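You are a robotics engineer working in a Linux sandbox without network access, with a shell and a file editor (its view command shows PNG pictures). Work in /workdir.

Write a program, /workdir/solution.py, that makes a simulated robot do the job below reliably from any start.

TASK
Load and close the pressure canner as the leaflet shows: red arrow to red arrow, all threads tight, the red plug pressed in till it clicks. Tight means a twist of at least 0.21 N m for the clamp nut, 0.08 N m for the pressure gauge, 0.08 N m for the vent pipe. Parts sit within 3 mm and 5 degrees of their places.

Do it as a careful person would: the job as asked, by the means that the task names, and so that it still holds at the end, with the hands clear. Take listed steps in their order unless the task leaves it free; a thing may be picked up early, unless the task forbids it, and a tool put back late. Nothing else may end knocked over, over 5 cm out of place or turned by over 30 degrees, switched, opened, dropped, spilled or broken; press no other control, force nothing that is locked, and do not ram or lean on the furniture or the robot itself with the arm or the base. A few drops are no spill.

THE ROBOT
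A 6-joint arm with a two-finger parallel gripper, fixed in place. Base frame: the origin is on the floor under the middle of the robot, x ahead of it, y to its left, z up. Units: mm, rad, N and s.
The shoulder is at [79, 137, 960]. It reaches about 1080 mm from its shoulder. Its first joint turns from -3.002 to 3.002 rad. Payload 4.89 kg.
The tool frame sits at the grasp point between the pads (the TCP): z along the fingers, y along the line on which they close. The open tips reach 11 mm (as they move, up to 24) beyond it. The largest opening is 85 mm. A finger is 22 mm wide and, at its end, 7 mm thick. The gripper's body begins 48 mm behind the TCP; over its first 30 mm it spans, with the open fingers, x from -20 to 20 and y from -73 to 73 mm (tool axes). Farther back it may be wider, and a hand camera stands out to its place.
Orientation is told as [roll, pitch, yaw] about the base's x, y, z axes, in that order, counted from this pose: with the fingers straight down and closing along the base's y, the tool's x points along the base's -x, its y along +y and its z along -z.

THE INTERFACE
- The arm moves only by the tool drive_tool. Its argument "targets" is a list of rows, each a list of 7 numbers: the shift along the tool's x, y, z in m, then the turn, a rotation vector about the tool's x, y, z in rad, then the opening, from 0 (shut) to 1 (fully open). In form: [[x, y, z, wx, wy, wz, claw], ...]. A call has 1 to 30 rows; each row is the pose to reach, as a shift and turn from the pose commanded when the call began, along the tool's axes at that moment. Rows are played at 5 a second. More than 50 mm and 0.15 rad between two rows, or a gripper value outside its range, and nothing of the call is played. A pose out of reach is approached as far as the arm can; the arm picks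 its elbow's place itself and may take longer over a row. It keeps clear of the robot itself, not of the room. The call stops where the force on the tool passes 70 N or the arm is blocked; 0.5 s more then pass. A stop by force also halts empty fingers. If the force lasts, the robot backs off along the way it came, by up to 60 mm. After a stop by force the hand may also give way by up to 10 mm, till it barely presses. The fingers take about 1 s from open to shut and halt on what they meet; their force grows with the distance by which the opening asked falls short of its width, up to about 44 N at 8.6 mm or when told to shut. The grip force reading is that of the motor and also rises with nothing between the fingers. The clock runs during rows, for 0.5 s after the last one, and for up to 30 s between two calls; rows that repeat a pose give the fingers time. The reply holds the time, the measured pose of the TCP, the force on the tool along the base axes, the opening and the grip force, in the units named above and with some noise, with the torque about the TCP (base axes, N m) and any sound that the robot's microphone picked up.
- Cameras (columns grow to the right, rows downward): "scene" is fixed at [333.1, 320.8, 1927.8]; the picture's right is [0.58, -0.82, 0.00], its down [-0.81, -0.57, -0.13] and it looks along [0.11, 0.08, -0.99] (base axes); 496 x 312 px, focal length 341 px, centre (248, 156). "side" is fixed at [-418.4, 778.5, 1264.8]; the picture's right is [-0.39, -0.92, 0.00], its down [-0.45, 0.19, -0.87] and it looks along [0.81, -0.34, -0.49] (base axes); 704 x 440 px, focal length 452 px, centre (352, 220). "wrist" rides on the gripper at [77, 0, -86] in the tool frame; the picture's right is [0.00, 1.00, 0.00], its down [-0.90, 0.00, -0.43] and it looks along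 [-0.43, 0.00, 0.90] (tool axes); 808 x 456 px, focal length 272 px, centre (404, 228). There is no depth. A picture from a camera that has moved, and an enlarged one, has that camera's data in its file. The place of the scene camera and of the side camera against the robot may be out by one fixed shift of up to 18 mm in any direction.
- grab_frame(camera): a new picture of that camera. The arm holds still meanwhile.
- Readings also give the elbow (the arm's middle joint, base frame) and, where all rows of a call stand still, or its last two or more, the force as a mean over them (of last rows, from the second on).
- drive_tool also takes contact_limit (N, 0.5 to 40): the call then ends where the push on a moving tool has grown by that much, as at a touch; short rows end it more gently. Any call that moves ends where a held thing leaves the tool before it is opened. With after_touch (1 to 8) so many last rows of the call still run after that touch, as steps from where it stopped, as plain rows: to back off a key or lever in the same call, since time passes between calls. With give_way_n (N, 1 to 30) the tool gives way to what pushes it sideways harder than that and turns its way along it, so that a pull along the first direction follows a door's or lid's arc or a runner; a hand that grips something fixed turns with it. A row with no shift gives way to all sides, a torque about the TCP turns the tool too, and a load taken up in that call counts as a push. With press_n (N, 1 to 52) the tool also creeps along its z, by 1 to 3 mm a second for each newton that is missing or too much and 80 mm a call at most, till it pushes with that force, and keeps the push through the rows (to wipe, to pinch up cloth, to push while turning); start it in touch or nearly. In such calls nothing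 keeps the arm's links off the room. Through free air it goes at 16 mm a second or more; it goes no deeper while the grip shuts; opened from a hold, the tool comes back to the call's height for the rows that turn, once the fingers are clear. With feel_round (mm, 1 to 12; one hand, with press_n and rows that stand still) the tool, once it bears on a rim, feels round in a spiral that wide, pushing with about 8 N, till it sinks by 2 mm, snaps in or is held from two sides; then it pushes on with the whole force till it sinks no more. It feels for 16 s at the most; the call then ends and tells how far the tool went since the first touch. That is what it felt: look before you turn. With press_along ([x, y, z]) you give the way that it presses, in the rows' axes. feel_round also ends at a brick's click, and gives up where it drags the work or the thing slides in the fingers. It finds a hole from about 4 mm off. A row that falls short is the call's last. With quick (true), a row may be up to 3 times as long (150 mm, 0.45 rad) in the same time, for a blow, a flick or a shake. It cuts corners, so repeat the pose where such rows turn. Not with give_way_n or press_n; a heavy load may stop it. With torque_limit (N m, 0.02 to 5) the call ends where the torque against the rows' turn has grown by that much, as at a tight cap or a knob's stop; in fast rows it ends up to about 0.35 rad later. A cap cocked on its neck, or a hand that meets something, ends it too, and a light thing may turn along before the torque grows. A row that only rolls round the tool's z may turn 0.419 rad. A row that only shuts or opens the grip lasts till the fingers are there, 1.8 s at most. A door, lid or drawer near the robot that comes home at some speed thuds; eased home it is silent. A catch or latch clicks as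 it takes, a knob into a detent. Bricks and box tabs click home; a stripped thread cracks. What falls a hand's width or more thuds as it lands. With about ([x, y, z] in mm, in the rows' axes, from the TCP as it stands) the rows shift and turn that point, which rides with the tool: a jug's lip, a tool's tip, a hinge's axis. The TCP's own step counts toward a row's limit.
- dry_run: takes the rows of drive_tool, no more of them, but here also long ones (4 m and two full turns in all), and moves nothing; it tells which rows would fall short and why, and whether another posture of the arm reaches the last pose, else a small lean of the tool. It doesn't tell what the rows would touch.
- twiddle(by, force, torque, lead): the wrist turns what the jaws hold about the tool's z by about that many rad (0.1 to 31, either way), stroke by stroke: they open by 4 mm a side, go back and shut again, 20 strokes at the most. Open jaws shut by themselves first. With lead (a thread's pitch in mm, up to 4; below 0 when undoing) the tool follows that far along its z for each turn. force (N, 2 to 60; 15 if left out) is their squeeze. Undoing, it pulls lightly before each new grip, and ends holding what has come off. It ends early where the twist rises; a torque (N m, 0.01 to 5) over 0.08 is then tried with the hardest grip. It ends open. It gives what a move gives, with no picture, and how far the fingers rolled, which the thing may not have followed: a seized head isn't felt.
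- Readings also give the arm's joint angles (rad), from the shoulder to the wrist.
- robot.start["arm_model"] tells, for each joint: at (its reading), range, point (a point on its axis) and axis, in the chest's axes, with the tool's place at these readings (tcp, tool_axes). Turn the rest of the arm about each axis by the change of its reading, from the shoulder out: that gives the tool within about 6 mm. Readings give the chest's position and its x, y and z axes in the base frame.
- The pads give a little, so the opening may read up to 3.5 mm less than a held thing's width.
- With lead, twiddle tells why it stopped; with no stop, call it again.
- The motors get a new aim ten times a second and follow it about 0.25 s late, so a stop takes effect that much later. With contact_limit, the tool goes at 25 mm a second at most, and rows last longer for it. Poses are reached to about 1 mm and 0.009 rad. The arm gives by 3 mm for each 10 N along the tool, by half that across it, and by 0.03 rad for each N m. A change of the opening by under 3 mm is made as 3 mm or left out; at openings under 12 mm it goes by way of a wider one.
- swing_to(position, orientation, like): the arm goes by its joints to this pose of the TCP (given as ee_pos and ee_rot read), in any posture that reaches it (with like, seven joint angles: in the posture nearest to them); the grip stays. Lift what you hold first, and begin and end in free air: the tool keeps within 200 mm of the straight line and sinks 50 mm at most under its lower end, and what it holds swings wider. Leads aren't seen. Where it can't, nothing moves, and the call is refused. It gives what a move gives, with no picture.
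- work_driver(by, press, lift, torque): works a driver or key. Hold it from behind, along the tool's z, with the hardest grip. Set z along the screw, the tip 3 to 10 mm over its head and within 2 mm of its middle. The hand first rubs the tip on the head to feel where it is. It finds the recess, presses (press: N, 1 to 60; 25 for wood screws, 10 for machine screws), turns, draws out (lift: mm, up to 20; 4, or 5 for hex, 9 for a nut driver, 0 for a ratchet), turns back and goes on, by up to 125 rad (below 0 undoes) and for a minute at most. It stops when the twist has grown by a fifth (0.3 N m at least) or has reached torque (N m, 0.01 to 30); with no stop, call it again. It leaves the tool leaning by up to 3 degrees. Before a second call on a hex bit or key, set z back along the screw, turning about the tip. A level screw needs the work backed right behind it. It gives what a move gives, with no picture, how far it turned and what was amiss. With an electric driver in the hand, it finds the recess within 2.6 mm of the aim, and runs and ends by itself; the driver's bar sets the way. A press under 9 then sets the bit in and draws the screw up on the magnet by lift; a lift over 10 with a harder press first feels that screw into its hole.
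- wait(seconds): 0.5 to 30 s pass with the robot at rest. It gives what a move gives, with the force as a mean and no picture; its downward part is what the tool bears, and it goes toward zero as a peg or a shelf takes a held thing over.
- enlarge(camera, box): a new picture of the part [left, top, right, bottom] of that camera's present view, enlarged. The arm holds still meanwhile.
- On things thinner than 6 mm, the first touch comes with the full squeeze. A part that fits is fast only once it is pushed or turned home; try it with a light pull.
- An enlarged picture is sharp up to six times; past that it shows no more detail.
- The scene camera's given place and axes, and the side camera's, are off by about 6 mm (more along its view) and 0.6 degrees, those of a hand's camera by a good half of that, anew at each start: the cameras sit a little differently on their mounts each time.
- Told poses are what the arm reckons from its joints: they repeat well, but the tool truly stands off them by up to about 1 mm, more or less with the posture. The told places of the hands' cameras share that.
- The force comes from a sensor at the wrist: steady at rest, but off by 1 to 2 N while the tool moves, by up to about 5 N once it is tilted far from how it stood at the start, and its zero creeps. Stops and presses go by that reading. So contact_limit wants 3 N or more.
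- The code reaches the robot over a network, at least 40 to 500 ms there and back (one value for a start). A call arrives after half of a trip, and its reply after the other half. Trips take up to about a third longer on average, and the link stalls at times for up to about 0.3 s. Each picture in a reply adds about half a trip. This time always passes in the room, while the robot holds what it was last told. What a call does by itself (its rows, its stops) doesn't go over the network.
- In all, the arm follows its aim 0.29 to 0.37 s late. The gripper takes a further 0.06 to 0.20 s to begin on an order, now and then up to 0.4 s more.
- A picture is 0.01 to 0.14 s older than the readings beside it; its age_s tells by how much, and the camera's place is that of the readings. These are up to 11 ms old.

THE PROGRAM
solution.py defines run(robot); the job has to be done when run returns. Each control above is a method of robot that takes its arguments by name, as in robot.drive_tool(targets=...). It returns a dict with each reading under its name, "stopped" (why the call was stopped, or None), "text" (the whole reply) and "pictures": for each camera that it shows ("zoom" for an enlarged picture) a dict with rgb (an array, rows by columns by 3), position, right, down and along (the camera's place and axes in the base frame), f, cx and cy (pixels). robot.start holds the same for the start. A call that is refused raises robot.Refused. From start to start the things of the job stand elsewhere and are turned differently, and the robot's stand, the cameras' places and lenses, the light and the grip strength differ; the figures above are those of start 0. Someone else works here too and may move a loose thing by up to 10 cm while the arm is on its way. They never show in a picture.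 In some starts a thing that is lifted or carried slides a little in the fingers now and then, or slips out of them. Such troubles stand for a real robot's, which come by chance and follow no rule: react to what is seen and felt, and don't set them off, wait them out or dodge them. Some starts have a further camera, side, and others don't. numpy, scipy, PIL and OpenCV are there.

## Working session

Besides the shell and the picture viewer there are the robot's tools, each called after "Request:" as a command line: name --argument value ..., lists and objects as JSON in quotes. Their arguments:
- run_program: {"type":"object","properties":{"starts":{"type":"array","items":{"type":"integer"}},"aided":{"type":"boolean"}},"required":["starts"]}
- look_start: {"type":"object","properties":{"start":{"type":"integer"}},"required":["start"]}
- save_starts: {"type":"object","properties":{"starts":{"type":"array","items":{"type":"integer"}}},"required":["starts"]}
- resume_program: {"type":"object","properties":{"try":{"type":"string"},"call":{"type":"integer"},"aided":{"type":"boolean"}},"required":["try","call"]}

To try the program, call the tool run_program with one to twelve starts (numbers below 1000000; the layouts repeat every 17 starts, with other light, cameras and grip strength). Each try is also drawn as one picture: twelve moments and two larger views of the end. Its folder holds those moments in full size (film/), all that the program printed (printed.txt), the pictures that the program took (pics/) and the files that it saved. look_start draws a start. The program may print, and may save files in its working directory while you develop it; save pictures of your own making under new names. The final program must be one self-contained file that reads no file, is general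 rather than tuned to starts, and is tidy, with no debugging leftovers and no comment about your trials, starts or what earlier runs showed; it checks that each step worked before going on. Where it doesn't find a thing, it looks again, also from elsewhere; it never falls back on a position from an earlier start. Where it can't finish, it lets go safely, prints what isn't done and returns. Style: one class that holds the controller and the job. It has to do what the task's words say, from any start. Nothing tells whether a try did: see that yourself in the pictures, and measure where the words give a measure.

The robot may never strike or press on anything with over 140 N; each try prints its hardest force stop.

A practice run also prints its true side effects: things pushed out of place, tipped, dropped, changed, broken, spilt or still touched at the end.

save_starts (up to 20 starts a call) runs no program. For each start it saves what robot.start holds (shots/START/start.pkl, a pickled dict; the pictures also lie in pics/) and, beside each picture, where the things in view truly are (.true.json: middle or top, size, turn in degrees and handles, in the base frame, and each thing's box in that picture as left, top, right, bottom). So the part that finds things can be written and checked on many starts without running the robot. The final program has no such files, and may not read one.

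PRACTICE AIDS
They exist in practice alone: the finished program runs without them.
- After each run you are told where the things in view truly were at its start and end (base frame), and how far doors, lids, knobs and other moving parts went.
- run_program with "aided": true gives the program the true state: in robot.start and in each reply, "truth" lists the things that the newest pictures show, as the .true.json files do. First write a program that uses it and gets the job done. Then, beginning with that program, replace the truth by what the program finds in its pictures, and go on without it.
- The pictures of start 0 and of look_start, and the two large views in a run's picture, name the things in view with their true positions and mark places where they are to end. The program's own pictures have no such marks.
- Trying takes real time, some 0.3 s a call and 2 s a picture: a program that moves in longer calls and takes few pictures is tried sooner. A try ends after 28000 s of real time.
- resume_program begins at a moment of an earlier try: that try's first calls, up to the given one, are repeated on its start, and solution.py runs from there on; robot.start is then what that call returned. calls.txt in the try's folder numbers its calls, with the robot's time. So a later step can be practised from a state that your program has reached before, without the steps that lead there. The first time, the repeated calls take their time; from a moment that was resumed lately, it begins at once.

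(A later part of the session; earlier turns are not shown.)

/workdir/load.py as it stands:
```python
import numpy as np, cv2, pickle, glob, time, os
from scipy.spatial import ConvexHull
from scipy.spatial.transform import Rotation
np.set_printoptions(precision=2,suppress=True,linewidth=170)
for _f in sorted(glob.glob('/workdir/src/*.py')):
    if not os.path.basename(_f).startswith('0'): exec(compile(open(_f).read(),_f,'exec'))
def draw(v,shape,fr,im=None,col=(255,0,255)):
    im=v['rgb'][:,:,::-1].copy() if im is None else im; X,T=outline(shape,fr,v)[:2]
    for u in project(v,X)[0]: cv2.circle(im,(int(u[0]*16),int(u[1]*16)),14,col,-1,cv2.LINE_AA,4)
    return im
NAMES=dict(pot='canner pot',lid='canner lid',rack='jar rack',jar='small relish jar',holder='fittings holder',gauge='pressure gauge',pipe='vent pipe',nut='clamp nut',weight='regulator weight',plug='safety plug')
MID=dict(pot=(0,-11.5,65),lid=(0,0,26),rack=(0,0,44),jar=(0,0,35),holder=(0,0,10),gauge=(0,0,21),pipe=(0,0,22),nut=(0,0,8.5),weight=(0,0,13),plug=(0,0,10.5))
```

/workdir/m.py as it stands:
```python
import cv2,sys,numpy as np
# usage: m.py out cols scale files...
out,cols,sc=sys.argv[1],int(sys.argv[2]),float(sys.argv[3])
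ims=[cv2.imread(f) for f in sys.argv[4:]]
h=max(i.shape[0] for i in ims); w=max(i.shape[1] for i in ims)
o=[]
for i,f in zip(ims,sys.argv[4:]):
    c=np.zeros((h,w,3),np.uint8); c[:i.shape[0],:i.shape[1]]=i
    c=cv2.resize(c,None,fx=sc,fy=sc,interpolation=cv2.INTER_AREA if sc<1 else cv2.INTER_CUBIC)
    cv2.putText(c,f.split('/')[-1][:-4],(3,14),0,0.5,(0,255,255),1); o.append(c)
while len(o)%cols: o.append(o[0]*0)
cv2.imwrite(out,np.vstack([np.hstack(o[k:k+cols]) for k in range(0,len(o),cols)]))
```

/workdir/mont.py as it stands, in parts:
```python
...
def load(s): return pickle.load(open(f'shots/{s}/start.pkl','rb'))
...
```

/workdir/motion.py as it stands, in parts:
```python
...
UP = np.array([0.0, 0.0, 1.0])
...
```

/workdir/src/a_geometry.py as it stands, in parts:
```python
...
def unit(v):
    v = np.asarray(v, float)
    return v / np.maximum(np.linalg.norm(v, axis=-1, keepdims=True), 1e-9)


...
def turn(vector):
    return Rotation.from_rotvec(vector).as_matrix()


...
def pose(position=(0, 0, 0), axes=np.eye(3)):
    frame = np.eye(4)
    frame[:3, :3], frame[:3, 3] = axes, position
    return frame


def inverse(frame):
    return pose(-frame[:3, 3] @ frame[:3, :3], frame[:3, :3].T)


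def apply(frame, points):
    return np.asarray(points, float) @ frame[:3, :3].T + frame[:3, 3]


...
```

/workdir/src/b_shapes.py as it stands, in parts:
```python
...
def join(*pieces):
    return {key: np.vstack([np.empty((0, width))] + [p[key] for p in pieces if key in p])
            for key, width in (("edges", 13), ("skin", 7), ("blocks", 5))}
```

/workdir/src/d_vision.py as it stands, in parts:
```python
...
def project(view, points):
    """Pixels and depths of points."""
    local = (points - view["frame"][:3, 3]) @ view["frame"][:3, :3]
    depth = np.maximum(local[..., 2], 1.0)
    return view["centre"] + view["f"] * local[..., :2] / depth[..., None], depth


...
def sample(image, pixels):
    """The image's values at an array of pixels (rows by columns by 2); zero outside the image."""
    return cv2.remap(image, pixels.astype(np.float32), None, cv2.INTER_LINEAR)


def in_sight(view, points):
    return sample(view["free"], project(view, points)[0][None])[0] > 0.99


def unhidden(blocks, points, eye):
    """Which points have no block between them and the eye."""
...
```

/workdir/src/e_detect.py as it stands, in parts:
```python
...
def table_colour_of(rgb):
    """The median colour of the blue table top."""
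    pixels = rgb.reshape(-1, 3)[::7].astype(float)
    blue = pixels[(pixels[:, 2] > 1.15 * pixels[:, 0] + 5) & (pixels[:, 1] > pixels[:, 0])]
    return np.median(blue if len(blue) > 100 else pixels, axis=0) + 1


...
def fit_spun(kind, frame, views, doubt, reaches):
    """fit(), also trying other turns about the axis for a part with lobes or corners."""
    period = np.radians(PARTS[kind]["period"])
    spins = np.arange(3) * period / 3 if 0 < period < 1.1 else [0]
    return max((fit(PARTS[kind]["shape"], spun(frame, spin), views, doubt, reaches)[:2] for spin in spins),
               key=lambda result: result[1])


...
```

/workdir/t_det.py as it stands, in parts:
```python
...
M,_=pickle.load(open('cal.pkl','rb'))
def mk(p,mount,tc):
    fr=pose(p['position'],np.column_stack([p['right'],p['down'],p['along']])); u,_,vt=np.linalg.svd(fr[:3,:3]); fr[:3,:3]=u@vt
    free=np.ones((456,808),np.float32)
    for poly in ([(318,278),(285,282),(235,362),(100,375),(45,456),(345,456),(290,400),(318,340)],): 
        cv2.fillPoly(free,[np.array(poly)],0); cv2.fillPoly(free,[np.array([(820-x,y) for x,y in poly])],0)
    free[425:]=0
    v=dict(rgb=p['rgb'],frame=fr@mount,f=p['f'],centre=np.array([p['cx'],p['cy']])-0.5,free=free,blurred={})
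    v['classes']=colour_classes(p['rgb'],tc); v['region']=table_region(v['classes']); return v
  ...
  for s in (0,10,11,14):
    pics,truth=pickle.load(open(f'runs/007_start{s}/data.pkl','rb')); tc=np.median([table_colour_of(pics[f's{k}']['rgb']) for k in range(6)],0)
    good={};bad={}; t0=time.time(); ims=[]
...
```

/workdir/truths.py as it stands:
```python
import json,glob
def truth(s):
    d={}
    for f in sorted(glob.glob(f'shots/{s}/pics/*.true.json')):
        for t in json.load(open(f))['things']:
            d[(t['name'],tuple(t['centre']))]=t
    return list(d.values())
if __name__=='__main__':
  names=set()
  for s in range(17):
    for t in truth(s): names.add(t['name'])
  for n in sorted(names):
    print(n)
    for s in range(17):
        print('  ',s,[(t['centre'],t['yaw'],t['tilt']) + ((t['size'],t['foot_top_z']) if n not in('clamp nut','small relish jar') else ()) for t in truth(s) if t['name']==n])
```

View /workdir/v/a.png

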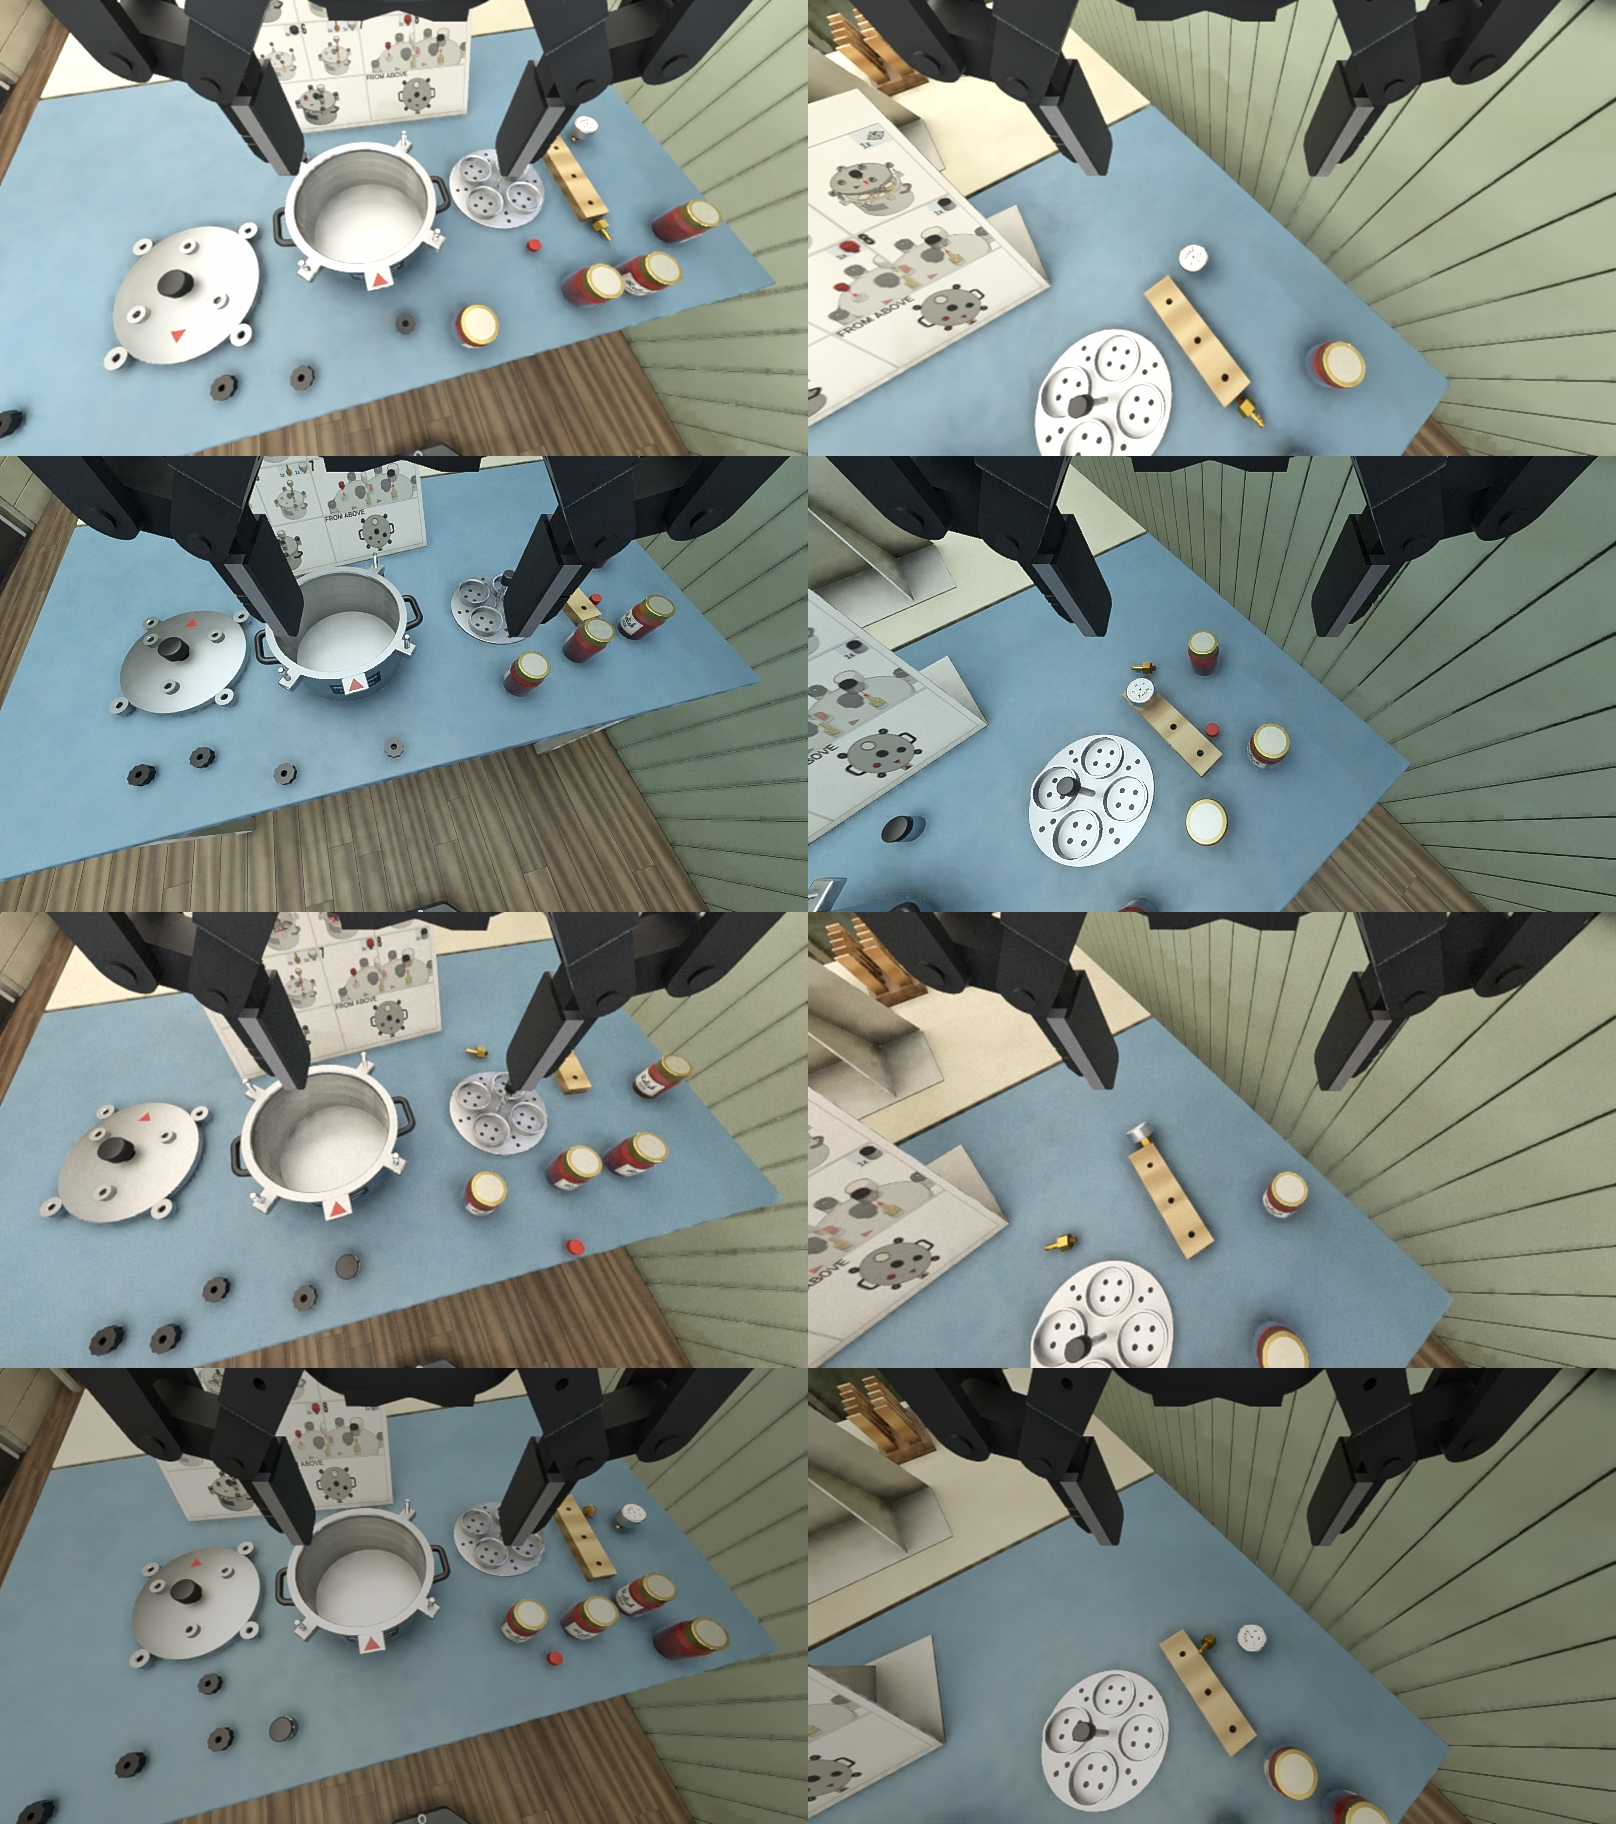

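```bash
cd /workdir && cat > t_col.py <<'EOF'
from t_det import *
def true_frame(kind,t):
    ax=turn(np.radians(t['yaw'])*UP)
    return pose(np.array(t['centre'])-ax@MID[kind],ax)
CN='TABLE LIGHT DARK RED BRASS WOOD STEEL'.split()
import matplotlib; matplotlib.use('Agg'); import matplotlib.pyplot as plt
fig,axs=plt.subplots(4,2,figsize=(16,18))
for i,s in enumerate((0,10,11,14)):
    pics,truth=pickle.load(open(f'runs/007_start{s}/data.pkl','rb'))
    D={}
    for k in range(6):
        p=pics[f's{k}']; tc=table_colour_of(p['rgb']); v=mk(p,M[s],tc); print(s,k,tc,np.percentile(p['rgb'].reshape(-1,3),98,axis=0))
        for kind in PARTS:
            for t in truth:
                if t['name']!=NAMES[kind] or t['tilt']>3: continue
                fr=true_frame(kind,t); sh=PARTS[kind]['shape']
                if not in_sight(v,fr[None,:3,3])[0]: continue
                fr,sup=fit_spun(kind,fr,[v],[2,2,1,1e-4,1e-4,.1],(3,2,1.5))
                eye=apply(inverse(fr),v['frame'][:3,3]); P,N,C=np.split(sh['skin'],[3,6],axis=1)
                ok=(dot(unit(eye-P),N)>0.3)&unhidden(sh['blocks'],P,eye)&in_sight(v,apply(fr,P))
                if not ok.any(): continue
                c=sample(cv2.GaussianBlur(p['rgb'].astype(np.float32),(0,0),.7),project(v,apply(fr,P[ok]))[0][None])[0]
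                for cc,cl in zip(c,C[ok,0]): D.setdefault((kind,CN[int(cl)]),[]).append(cc/tc)
    for j,(key,c) in enumerate(sorted(D.items())):
        c=np.array(c); r,g,b=c.T
        if key[1]=='STEEL': continue
        st=dict(s=9,label='%s %s'%key,marker='ox^+sv'[['LIGHT','DARK','RED','BRASS','WOOD','STEEL'].index(key[1])],color=plt.cm.tab20(j%20))
        axs[i,0].scatter((r-b)/(r+b),(r-g)/(r+g),**st); axs[i,1].scatter((r-b)/(r+b),(r+g+b)/3,**st)
    axs[i,0].set_xlim(-.1,.8); axs[i,0].set_ylim(-.1,.7); axs[i,1].set_xlim(-.1,.8); axs[i,0].grid(); axs[i,1].grid(); axs[i,1].legend(fontsize=7,ncol=2)
plt.tight_layout(); plt.savefig('v/a.png',dpi=80)
EOF
python t_col.py
```

```text
Traceback (most recent call last):
  File "/workdir/t_col.py", line 6, in <module>
    import matplotlib; matplotlib.use('Agg'); import matplotlib.pyplot as plt
    ^^^^^^^^^^^^^^^^^
ModuleNotFoundError: No module named 'matplotlib'
```

```bash
cd /workdir && python - <<'EOF'
s=open('t_col.py').read()
s=s.replace("import matplotlib; matplotlib.use('Agg'); import matplotlib.pyplot as plt\nfig,axs=plt.subplots(4,2,figsize=(16,18))\n","ALL={}\n")
s=s[:s.index("    for j,(key,c)")]+'''    for key,c in D.items(): ALL.setdefault(key,[]).append(np.array(c))
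for key,cs in sorted(ALL.items()):
    if key[1]=='STEEL': continue
    out=[]
    for c in cs:
        r,g,b=c.T; q=lambda x:'%.2f/%.2f/%.2f'%tuple(np.percentile(x,[10,50,90]))
        out.append((q((r-b)/(r+b)),q((r-g)/(r+g)),q((r+g+b)/3)))
    print(key); 
    for k,n in enumerate(('warm','ruddy','bright')): print('    ',n,'  '.join(o[k] for o in out))
'''
s=s.replace("; print(s,k,tc,","; k in(1,5) and print(s,k,tc,")
open('t_col.py','w').write(s)
EOF
python t_col.py
```

```text
0 1 [163. 190. 202.] [255. 255. 254.]
0 5 [141.5 170.  183. ] [255. 255. 253.]
10 1 [127. 163. 181.] [200. 212. 211.]
10 5 [112. 146. 162.] [224. 237. 238.]
11 1 [138. 162. 171.] [245. 237. 222.]
11 5 [126. 148. 158.] [235.   224.   211.06]
14 1 [112. 132. 138.] [184. 182. 175.]
14 5 [102. 122. 127.] [194. 192. 189.]
('gauge', 'BRASS')
     warm 0.06/0.22/0.30  0.09/0.20/0.37  0.01/0.11/0.22
     ruddy 0.04/0.10/0.12  0.06/0.12/0.17  -0.01/0.02/0.06
     bright 0.44/0.49/0.57  0.45/0.56/0.79  0.34/0.42/0.50
('gauge', 'LIGHT')
     warm 0.11/0.13/0.14  0.15/0.16/0.16  0.13/0.13/0.14
     ruddy 0.08/0.08/0.09  0.10/0.10/0.10  0.09/0.09/0.10
     bright 1.35/1.43/1.56  1.39/1.52/1.63  1.36/1.52/1.59
('holder', 'WOOD')
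     warm 0.30/0.32/0.36  0.10/0.31/0.37  0.31/0.33/0.37  0.31/0.33/0.36
     ruddy 0.13/0.15/0.16  0.07/0.15/0.18  0.14/0.15/0.17  0.14/0.15/0.16
     bright 1.01/1.14/1.30  0.57/1.13/1.30  1.08/1.22/1.32  1.04/1.15/1.25
('jar', 'BRASS')
     warm 0.28/0.34/0.44  0.25/0.35/0.42  0.25/0.34/0.44  0.23/0.34/0.48
     ruddy 0.10/0.12/0.18  0.09/0.13/0.18  0.10/0.13/0.20  0.10/0.12/0.22
     bright 0.45/0.97/1.34  0.47/0.83/1.36  0.49/1.03/1.36  0.45/0.93/1.41
('jar', 'LIGHT')
     warm 0.15/0.17/0.20  0.17/0.18/0.20  0.17/0.18/0.20  0.14/0.16/0.19
     ruddy 0.08/0.09/0.10  0.09/0.10/0.11  0.09/0.10/0.10  0.09/0.09/0.10
     bright 1.12/1.30/1.56  0.94/1.31/1.66  1.25/1.40/1.61  1.07/1.33/1.62
('jar', 'RED')
     warm 0.02/0.38/0.54  -0.01/0.18/0.53  0.05/0.38/0.53  0.01/0.34/0.57
     ruddy 0.04/0.31/0.46  0.02/0.19/0.48  0.05/0.34/0.45  0.03/0.27/0.47
     bright 0.34/0.49/0.64  0.22/0.43/0.52  0.38/0.50/0.67  0.33/0.47/0.63
('lid', 'DARK')
     warm 0.13/0.15/0.15  0.12/0.13/0.15  0.16/0.17/0.17  0.16/0.17/0.18
     ruddy 0.09/0.09/0.10  0.08/0.08/0.09  0.10/0.11/0.11  0.10/0.10/0.11
     bright 0.47/0.57/0.69  0.32/0.51/0.70  0.43/0.60/0.76  0.46/0.60/0.71
('lid', 'LIGHT')
     warm 0.11/0.13/0.14  0.12/0.14/0.15  0.12/0.14/0.16  0.12/0.13/0.14
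     ruddy 0.08/0.08/0.09  0.08/0.09/0.10  0.08/0.09/0.10  0.08/0.09/0.10
     bright 1.17/1.39/1.51  0.90/1.33/1.54  1.06/1.42/1.57  1.07/1.38/1.54
('lid', 'RED')
     warm 0.33/0.44/0.48  0.42/0.43/0.53  0.19/0.37/0.49  0.41/0.42/0.45
     ruddy 0.27/0.37/0.42  0.36/0.37/0.45  0.13/0.31/0.41  0.34/0.35/0.37
     bright 0.75/0.86/0.98  0.78/0.82/0.92  0.89/0.94/1.24  0.85/0.88/0.94
('nut', 'DARK')
     warm -0.03/0.13/0.15  -0.07/0.13/0.15  0.01/0.16/0.17  0.01/0.16/0.17
     ruddy -0.02/0.08/0.09  -0.05/0.08/0.09  0.01/0.10/0.11  -0.00/0.09/0.10
     bright 0.28/0.53/0.64  0.29/0.58/0.80  0.33/0.58/0.67  0.33/0.62/0.75
('plug', 'RED')
     warm 0.39/0.53/0.57  0.31/0.49/0.57  0.53/0.55/0.58  0.50/0.54/0.56
     ruddy 0.38/0.46/0.51  0.16/0.44/0.50  0.46/0.48/0.51  0.43/0.47/0.49
     bright 0.48/0.70/0.87  0.51/0.76/1.05  0.58/0.79/0.85  0.52/0.77/0.85
('pot', 'LIGHT')
     warm 0.11/0.12/0.13  0.12/0.14/0.16  0.14/0.15/0.16  0.12/0.13/0.14
     ruddy 0.08/0.08/0.09  0.08/0.09/0.11  0.09/0.10/0.10  0.08/0.09/0.10
     bright 1.19/1.36/1.50  1.05/1.21/1.56  1.29/1.49/1.58  1.13/1.37/1.51
('pot', 'RED')
     warm 0.26/0.32/0.52  0.26/0.36/0.56  0.28/0.38/0.55  0.24/0.32/0.54
     ruddy 0.21/0.28/0.46  0.21/0.31/0.49  0.22/0.32/0.48  0.19/0.27/0.47
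     bright 0.83/0.99/1.08  0.82/0.96/1.17  0.86/0.98/1.20  0.83/1.01/1.21
('rack', 'DARK')
     warm 0.07/0.16/0.18  0.10/0.13/0.15  0.10/0.16/0.19  0.12/0.16/0.18
     ruddy 0.06/0.10/0.11  0.06/0.08/0.09  0.08/0.10/0.11  0.08/0.10/0.11
     bright 0.34/0.54/0.75  0.39/0.48/0.80  0.34/0.57/0.92  0.38/0.64/0.81
('rack', 'LIGHT')
     warm 0.08/0.13/0.14  0.08/0.14/0.15  0.10/0.14/0.15  0.10/0.12/0.13
     ruddy 0.06/0.08/0.09  0.07/0.09/0.10  0.08/0.09/0.10  0.08/0.09/0.09
     bright 0.97/1.24/1.58  0.91/1.17/1.75  0.96/1.25/1.65  0.97/1.46/1.70
('weight', 'DARK')
     warm 0.02/0.11/0.15  -0.08/0.14/0.15  0.07/0.15/0.17  0.11/0.16/0.17
     ruddy 0.01/0.08/0.09  -0.05/0.08/0.09  0.04/0.10/0.11  0.06/0.10/0.10
     bright 0.31/0.46/0.62  0.31/0.60/1.09  0.37/0.49/0.64  0.47/0.69/0.76
```

```bash
cd /workdir && sed -n '/^def run/,$p' runs/006_start0/solution.py | cut -c1-220 | head -70; tail -42 runs/006_start0/printed.txt | cut -c1-200; python - <<'EOF'
from truths import truth
for s in range(17):
    t=truth(s); l=[x for x in t if 'leaf' in x['name'] or 'sheet' in x['name']]; p=[x for x in t if x['name']=='canner pot'][0]
    print(s,[(x['centre'],x['yaw'],x['size']) for x in l],p['centre'],p['yaw'])
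print({x['name'] for x in t})
EOF
```

```text
def run(robot):
    a=Arm(robot); a.g=0
    pc=np.array([522.2,502.5,T]); py=np.radians(-44)
    at=lambda r,d:pc+r*np.array([np.cos(py+np.radians(d)),np.sin(py+np.radians(d)),0])
    a.grip(60); a.go(a.p+[0,0,80]); 
    R=R_of([0,0,0.8]); nc=np.array([420,366,T])
    a.go(nc+[0,0,240],R,g=50/85); a.go(nc+[0,0,27],R); a.grip(0); a.go(nc+[0,0,200],R); 
    t=at(119.5,-45)
    a.go(t+[0,0,200],R); a.go(t+[0,0,131+27+5],R)
    a.still(3,press_n=8,feel_round=3); a.log('feel'); t=a.p
    screw(a,t,31,0.15,1.25,['nut'])
    a.go(a.p+[0,0,90],R_of([0,0,a.last['ee_rot'][2]])); a.go([600,300,980],R_of([0,0,-0.5]))
    # pipe
    ax=np.array([np.cos(np.radians(-130)),np.sin(np.radians(-130)),0]); hx=np.array([732,152,745.5])-6.5*ax
    R=R_of([0,np.pi/4,np.radians(-130)]); off=R[:,0]*4.5+R[:,2]*(4.5-tip(24))+ax*1.5; g=hx+off
    a.go([700,120,980],R_of([0,0,-2.2]),g=40/85); a.go(g+[0,0,170],R); a.shot('pipe_a'); a.go(g+[0,0,45],R); a.shot('pipe_b',hx,35)
    a.go(g,R,contact_limit=5); a.log('pipe down'); a.grip(0); a.shot('pipe_c',hx,35); a.go(g+[0,0,200],R); a.log('lifted'); show(a.shot('pipe_d',a.p-off,35)['truth'],'pipe')
    hin=R.T@(-off-15.5*ax)
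    a.go([620,300,1000],R_of([0,0,-0.5])); R=R_of([0,-np.pi/4,np.radians(70)]); t=at(64,-30)
    a.go(t+[0,0,200]-R@hin,R); a.go(t+[0,0,131+10]-R@hin,R,hold=1); show(a.shot('pipe_e',t+[0,0,150],40)['truth'],'pipe','lid')
    a.still(3,press_n=6,feel_round=4,press_along=list(R.T@[0,0,-1])); a.log('feel'); show(a.shot('pipe_f',t+[0,0,150],40)['truth'],'pipe')
    a.grip(40); show(a.shot('pipe_g',t+[0,0,150],40)['truth'],'pipe'); a.go(a.p-R[:,2]*50); R=R_of([0,0,0.8]); a.go(t+[0,0,230],R); show(a.shot('pipe_h',t+[0,0,150],40)['truth'],'pipe')
    a.go(t+[0,0,131+6+24],R,contact_limit=5); a.log('at pipe')
    screw(a,t,23,0.06,1.25,['pipe'],gf=4)
    a.go(a.p+[0,0,90],R_of([0,0,a.last['ee_rot'][2]]))
    # gauge
    R=R_of([0,0,0.3]); nc=np.array([926,250,T])
    a.go([800,250,960],R,g=65/85); a.go(nc+[0,0,90],R); show(a.shot('gauge_a',nc+[0,0,30],40)['truth'],'gauge'); a.go(nc+[0,0,45],R,contact_limit=5); a.grip(0); a.go(nc+[0,0,120],R); a.go([800,250,980],R)
    t=at(64,90); R=R_of([0,0,0.8]); a.go(t+[0,0,240],R); a.go(t+[0,0,131+45+6],R,hold=1); show(a.shot('gauge_b',a.p-[0,0,25],40)['truth'],'gauge')
    a.still(3,press_n=6,feel_round=4); a.log('feel'); show(a.shot('gauge_c',a.p-[0,0,25],40)['truth'],'gauge'); t=a.p
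    screw(a,t,44,0.06,1.25,['gauge'])
    a.go(a.p+[0,0,90],R_of([0,0,a.last['ee_rot'][2]]))
    # plug
    R=R_of([0,0,0.8]); nc=np.array([638,246,T])
    a.go(nc+[0,0,240],R,g=40/85); a.go(nc+[0,0,75],R); show(a.shot('plug_a',nc+[0,0,15],30)['truth'],'plug'); a.go(nc+[0,0,33],R,contact_limit=5); a.grip(0); a.go(nc+[0,0,240],R)
    t=at(64,210); a.go(t+[0,0,240],R); a.go(t+[0,0,131+33+6],R,hold=1); show(a.shot('plug_b',a.p-[0,0,25],30)['truth'],'plug')
    a.still(3,press_n=25,feel_round=3); a.log('feel'); show(a.shot('plug_c',a.p-[0,0,25],30)['truth'],'plug'); a.grip(40); show(a.shot('plug_d',a.p-[0,0,25],30)['truth'],'plug'); a.go(a.p+[0,0,90])
    # weight
    R=R_of([0,0,-0.8]); nc=np.array([574,697,T])
    a.go(nc+[0,0,240],R,g=50/85); a.go(nc+[0,0,85],R); show(a.shot('weight_a',nc+[0,0,15],30)['truth'],'weight'); a.go(nc+[0,0,30],R,contact_limit=5); a.grip(0); a.go(nc+[0,0,240],R)
    t=at(64,-30); R=R_of([0,0,0.8]); a.go(t+[0,0,240],R); a.go(t+[0,0,131+36+30+6],R,hold=1); show(a.shot('weight_b',a.p-[0,0,25],30)['truth'],'weight','pipe')
    a.still(3,press_n=6,feel_round=3); a.log('feel'); show(a.shot('weight_c',a.p-[0,0,25],30)['truth'],'weight'); a.grip(50); a.go(a.p+[0,0,90]); show(a.shot('end')['truth'],'')
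475.3 turn: p[565.2, 547.3, 905.2] r[0.0, -0.002, -2.199] F[6.6, 3.7, 0.2] M[0.13, 0.1, 0.01] w44.5 gf10.8 q6 2.843 None []
481.7 regrip: p[564.1, 547.5, 905.0] r[0.012, -0.005, -2.794] F[2.7, -2.7, 1.0] M[-0.14, 0.16, -0.01] w44.5 gf13.1 q6 -2.84 None ['mean force: [1.86, -1.39, 0.96]']
485.3 turn: p[564.8, 547.1, 903.4] r[-0.002, -0.01, -2.215] F[3.9, -4.3, 0.7] M[-0.1, 0.14, 0.01] w44.5 gf11.7 q6 2.859 None []
492.2 regrip: p[565.9, 548.4, 904.1] r[0.009, 0.002, -2.787] F[4.2, -5.6, 1.8] M[-0.08, 0.17, 0.0] w44.9 gf12.8 q6 -2.847 None ['mean force: [3.06, -3.78, 1.4]']
495.8 turn: p[565.5, 548.4, 902.4] r[0.005, -0.004, -2.201] F[3.7, -3.7, 0.6] M[-0.04, 0.27, -0.01] w44.5 gf11.4 q6 2.848 None []
502.6 regrip: p[566.2, 548.4, 903.3] r[0.002, 0.001, -2.789] F[4.4, -6.7, 2.5] M[-0.14, 0.16, -0.01] w44.5 gf14.0 q6 -2.847 None ['mean force: [2.73, -3.65, 1.43]']
504.4 turn: p[564.9, 549.8, 903.2] r[-0.012, 0.0, 1.709] F[0.6, 3.4, 1.0] M[0.12, -0.08, 0.01] w44.5 gf13.6 q6 -1.059 stopped in row 6: the torque grew by the amount asked; the commanded pose is now t
    T pressure gauge [565.0, 548.0, 880.0] -159.0 0 [859.0, 901.0]
505.7 more: p[564.9, 549.6, 903.4] r[-0.012, -0.002, 1.737] F[0.6, 5.9, 1.5] M[0.1, -0.02, 0.03] w44.5 gf41.1 q6 -1.087 None []
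506.9 more: p[565.1, 549.6, 903.5] r[-0.012, -0.001, 1.654] F[0.4, 6.0, 1.6] M[0.07, -0.04, 0.06] w44.5 gf41.3 q6 -1.007 None []
508.1 more: p[565.2, 549.7, 903.4] r[-0.01, -0.002, 1.578] F[2.0, 3.7, 1.7] M[0.11, 0.0, 0.08] w44.5 gf41.5 q6 -0.93 None []
509.2 more: p[565.4, 549.7, 903.3] r[-0.01, -0.002, 1.499] F[2.0, 3.7, 1.7] M[0.13, 0.0, 0.09] w44.5 gf41.3 q6 -0.852 None []
510.4 more: p[565.4, 549.6, 903.3] r[-0.011, -0.002, 1.417] F[1.9, 3.8, 1.8] M[0.09, -0.03, 0.12] w44.5 gf41.9 q6 -0.77 None []
512.0 grip: p[565.4, 549.6, 903.3] r[-0.011, -0.002, 1.419] F[0.9, -0.1, 0.6] M[0.0, 0.12, -0.03] w54.0 gf0.1 q6 -0.77 None ['mean force: [0.91, 0.15, 0.72]']
    T pressure gauge [565.0, 548.0, 880.0] -179.0 0 [859.0, 901.0]
    T safety plug [638.0, 246.0, 746.0] 5.0 0 [735.0, 756.0]
521.3 grip: p[637.5, 246.0, 781.2] r[-0.005, 0.004, 0.803] F[1.0, 0.0, 0.2] M[0.02, 0.14, -0.02] w0.0 gf34.1 q6 -0.614 None ['mean force: [0.92, 0.17, 0.36]']
    T safety plug [638.0, 246.0, 746.0] 5.0 0 [735.0, 756.0]
545.3 feel: p[459.3, 517.3, 890.6] r[-0.005, -0.004, 0.805] F[2.9, -1.2, 8.2] M[-0.04, 0.15, -0.02] w0.0 gf34.3 q6 -0.096 None ['mean force: [1.56, -1.25, 7.97]', 'the tool went since the first touch:
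    T safety plug [638.0, 246.0, 746.0] 5.0 0 [735.0, 756.0]
547.8 grip: p[459.3, 517.3, 890.7] r[-0.005, -0.004, 0.805] F[1.1, 0.0, 0.4] M[-0.01, 0.14, -0.02] w40.0 gf0.0 q6 -0.096 None ['mean force: [1.29, -0.04, 0.82]']
    T safety plug [638.0, 246.0, 746.0] 5.0 0 [735.0, 756.0]
    T regulator weight [574.0, 697.0, 748.0] -154.0 0 [735.0, 761.0]
558.8 grip: p[573.7, 696.9, 764.7] r[0.002, -0.004, -0.798] F[1.3, 0.4, 0.8] M[0.0, 0.15, -0.01] w31.6 gf44.3 q6 1.578 None ['mean force: [1.09, 0.29, 0.62]']
    T regulator weight [539.0, 440.0, 921.0] -62.0 1 [908.0, 934.0]
    T vent pipe [732.0, 152.0, 745.0] -130.0 90 [735.0, 756.0]
585.8 feel: p[536.9, 442.6, 896.2] r[-0.003, 0.004, 0.794] F[0.2, -0.1, 5.5] M[0.01, 0.07, 0.0] w31.6 gf43.9 q6 -0.251 None ['mean force: [0.82, -0.09, 4.5]', 'the tool went since the first touch: [-2
    T regulator weight [537.0, 442.0, 879.0] -63.0 0 [866.0, 893.0]
588.2 grip: p[536.9, 442.6, 896.3] r[-0.004, 0.005, 0.792] F[0.7, 0.4, 0.8] M[-0.05, 0.07, -0.02] w49.7 gf0.0 q6 -0.251 None ['mean force: [0.65, 0.27, 0.69]']
    T canner pot [513.0, 493.0, 800.0] -44.0 0 [735.0, 866.0]
    T small relish jar [693.0, 198.0, 770.0] -2.0 0 [735.0, 805.0]
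    T canner lid [521.0, 502.0, 860.0] -44.0 0 [833.0, 888.0]
    T regulator weight [537.0, 442.0, 879.0] -63.0 0 [866.0, 892.0]
    T clamp nut [48.0, 745.0, 743.0] 107.0 0 [735.0, 752.0]
    T clamp nut [223.0, 535.0, 743.0] 115.0 0 [735.0, 752.0]
    T clamp nut [286.0, 451.0, 743.0] -170.0 0 [735.0, 752.0]
    T clamp nut [523.0, 383.0, 858.0] 41.0 0 [850.0, 867.0]
    T pressure gauge [565.0, 548.0, 880.0] -179.0 0 [859.0, 901.0]
    T vent pipe [732.0, 152.0, 745.0] -130.0 90 [735.0, 756.0]
    T safety plug [638.0, 246.0, 746.0] 5.0 0 [735.0, 756.0]
    T leaflet [804.0, 699.0, 868.0] -49.0 0 [735.0, 1000.0]
    T fittings holder [817.0, 237.0, 745.0] -45.0 0 [735.0, 755.0]
0 [] [514.0, 494.0, 800.0] -44.0
1 [] [510.0, 592.0, 800.0] -35.0
2 [] [526.0, 526.0, 800.0] -45.0
3 [] [466.0, 466.0, 800.0] -39.0
4 [] [444.0, 633.0, 800.0] -128.0
5 [] [519.0, 622.0, 800.0] -47.0
6 [] [402.0, 575.0, 800.0] -137.0
7 [] [622.0, 565.0, 800.0] -48.0
8 [] [542.0, 459.0, 800.0] -42.0
9 [] [553.0, 611.0, 800.0] -128.0
10 [] [554.0, 568.0, 800.0] -41.0
11 [] [467.0, 535.0, 800.0] -42.0
12 [] [540.0, 465.0, 800.0] -47.0
13 [] [543.0, 582.0, 800.0] -139.0
14 [] [513.0, 503.0, 800.0] -49.0
15 [] [525.0, 526.0, 800.0] -45.0
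16 [] [419.0, 419.0, 800.0] -45.0
{'clamp nut', 'vent pipe', 'jar rack', 'pressure gauge', 'canner pot', 'canner lid', 'safety plug', 'small relish jar', 'regulator weight'}
```

```bash
cd /workdir && ls runs/006_start0/film runs/006_start0/*.pkl runs/004_start0/*.pkl runs/005_start0/*.pkl | tr '\n' ' '
```

```text
runs/004_start0/cal0.pkl runs/004_start0/cal1.pkl runs/004_start0/cal2.pkl runs/004_start0/cal3.pkl runs/004_start0/cal4.pkl runs/004_start0/jar0_a.pkl runs/004_start0/jar0_b.pkl runs/004_start0/jar0_c.pkl runs/004_start0/jar0_d.pkl runs/004_start0/jar1_a.pkl runs/004_start0/jar1_b.pkl runs/004_start0/jar1_c.pkl runs/004_start0/jar1_d.pkl runs/004_start0/jar2_a.pkl runs/004_start0/jar2_b.pkl runs/004_start0/jar2_c.pkl runs/004_start0/jar2_d.pkl runs/004_start0/jar3_a.pkl runs/004_start0/jar3_b.pkl runs/004_start0/jar3_c.pkl runs/004_start0/jar3_d.pkl runs/004_start0/jars_in.pkl runs/004_start0/lid_a.pkl runs/004_start0/lid_b.pkl runs/004_start0/lid_c.pkl runs/004_start0/lid_d.pkl runs/004_start0/lid_e.pkl runs/004_start0/lid_f.pkl runs/004_start0/rack_a.pkl runs/004_start0/rack_b.pkl runs/004_start0/rack_c.pkl runs/004_start0/rack_d.pkl runs/004_start0/rack_e.pkl runs/004_start0/rack_f.pkl runs/005_start0/lid_on.pkl runs/005_start0/nut0_a.pkl runs/005_start0/nut0_b.pkl runs/005_start0/nut0_c.pkl runs/005_start0/nut0_d0.pkl runs/005_start0/nut0_d1.pkl runs/005_start0/nut0_d2.pkl runs/005_start0/nut0_d3.pkl runs/005_start0/nut1_a.pkl runs/005_start0/nut1_b.pkl runs/005_start0/nut1_c.pkl runs/005_start0/nut1_d0.pkl runs/005_start0/nut1_d1.pkl runs/005_start0/nut1_d2.pkl runs/005_start0/nut1_d3.pkl runs/006_start0/end.pkl runs/006_start0/gauge_a.pkl runs/006_start0/gauge_b.pkl runs/006_start0/gauge_c.pkl runs/006_start0/gauge_s.pkl runs/006_start0/gauge_t.pkl runs/006_start0/nut_s.pkl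 runs/006_start0/nut_t.pkl runs/006_start0/pipe_a.pkl runs/006_start0/pipe_b.pkl runs/006_start0/pipe_c.pkl runs/006_start0/pipe_d.pkl runs/006_start0/pipe_e.pkl runs/006_start0/pipe_f.pkl runs/006_start0/pipe_g.pkl runs/006_start0/pipe_h.pkl runs/006_start0/pipe_s.pkl runs/006_start0/pipe_t.pkl runs/006_start0/plug_a.pkl runs/006_start0/plug_b.pkl runs/006_start0/plug_c.pkl runs/006_start0/plug_d.pkl runs/006_start0/weight_a.pkl runs/006_start0/weight_b.pkl runs/006_start0/weight_c.pkl  runs/006_start0/film: 00_226s.png 01_255s.png 02_269s.png 03_300s.png 04_336s.png 05_356s.png 06_400s.png 07_422s.png 08_471s.png 09_523s.png 10_553s.png 11_590s.png 
```

```bash
cd /workdir && python - <<'EOF'
import pickle,cv2,numpy as np
ims=[]
for f in ('004_start0/lid_c','004_start0/lid_d','004_start0/rack_d','004_start0/jar1_c','005_start0/nut0_b','006_start0/pipe_d'):
    p=pickle.load(open(f'runs/{f}.pkl','rb'))
    if 'rgb' not in p: print(p.keys()); p=list(p['pictures'].values())[0] if 'pictures' in p else p
    ims.append(p['rgb'][:,:,::-1]); print(f,[k for k in p],p['f'])
cv2.imwrite('v/a.png',np.vstack([np.hstack(ims[k:k+2]) for k in (0,2,4)]))
EOF
python m.py v/b.png 2 1 runs/006_start0/film/0{1,5,7,8}*.png
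```

```text
004_start0/lid_c ['position', 'right', 'down', 'along', 'f', 'cx', 'cy', 'age_s', 'rgb', 'ee_pos', 'ee_rot', 'width', 'truth', 'q'] 271.9
004_start0/lid_d ['position', 'right', 'down', 'along', 'f', 'cx', 'cy', 'age_s', 'rgb', 'ee_pos', 'ee_rot', 'width', 'truth', 'q'] 271.9
004_start0/rack_d ['position', 'right', 'down', 'along', 'f', 'cx', 'cy', 'age_s', 'rgb', 'ee_pos', 'ee_rot', 'width', 'truth', 'q'] 271.9
004_start0/jar1_c ['position', 'right', 'down', 'along', 'f', 'cx', 'cy', 'age_s', 'rgb', 'ee_pos', 'ee_rot', 'width', 'truth', 'q'] 608.5
005_start0/nut0_b ['position', 'right', 'down', 'along', 'f', 'cx', 'cy', 'age_s', 'rgb', 'ee_pos', 'ee_rot', 'width', 'truth', 'q'] 867.0
006_start0/pipe_d ['position', 'right', 'down', 'along', 'f', 'cx', 'cy', 'age_s', 'rgb', 'ee_pos', 'ee_rot', 'width', 'truth', 'q'] 854.8
```

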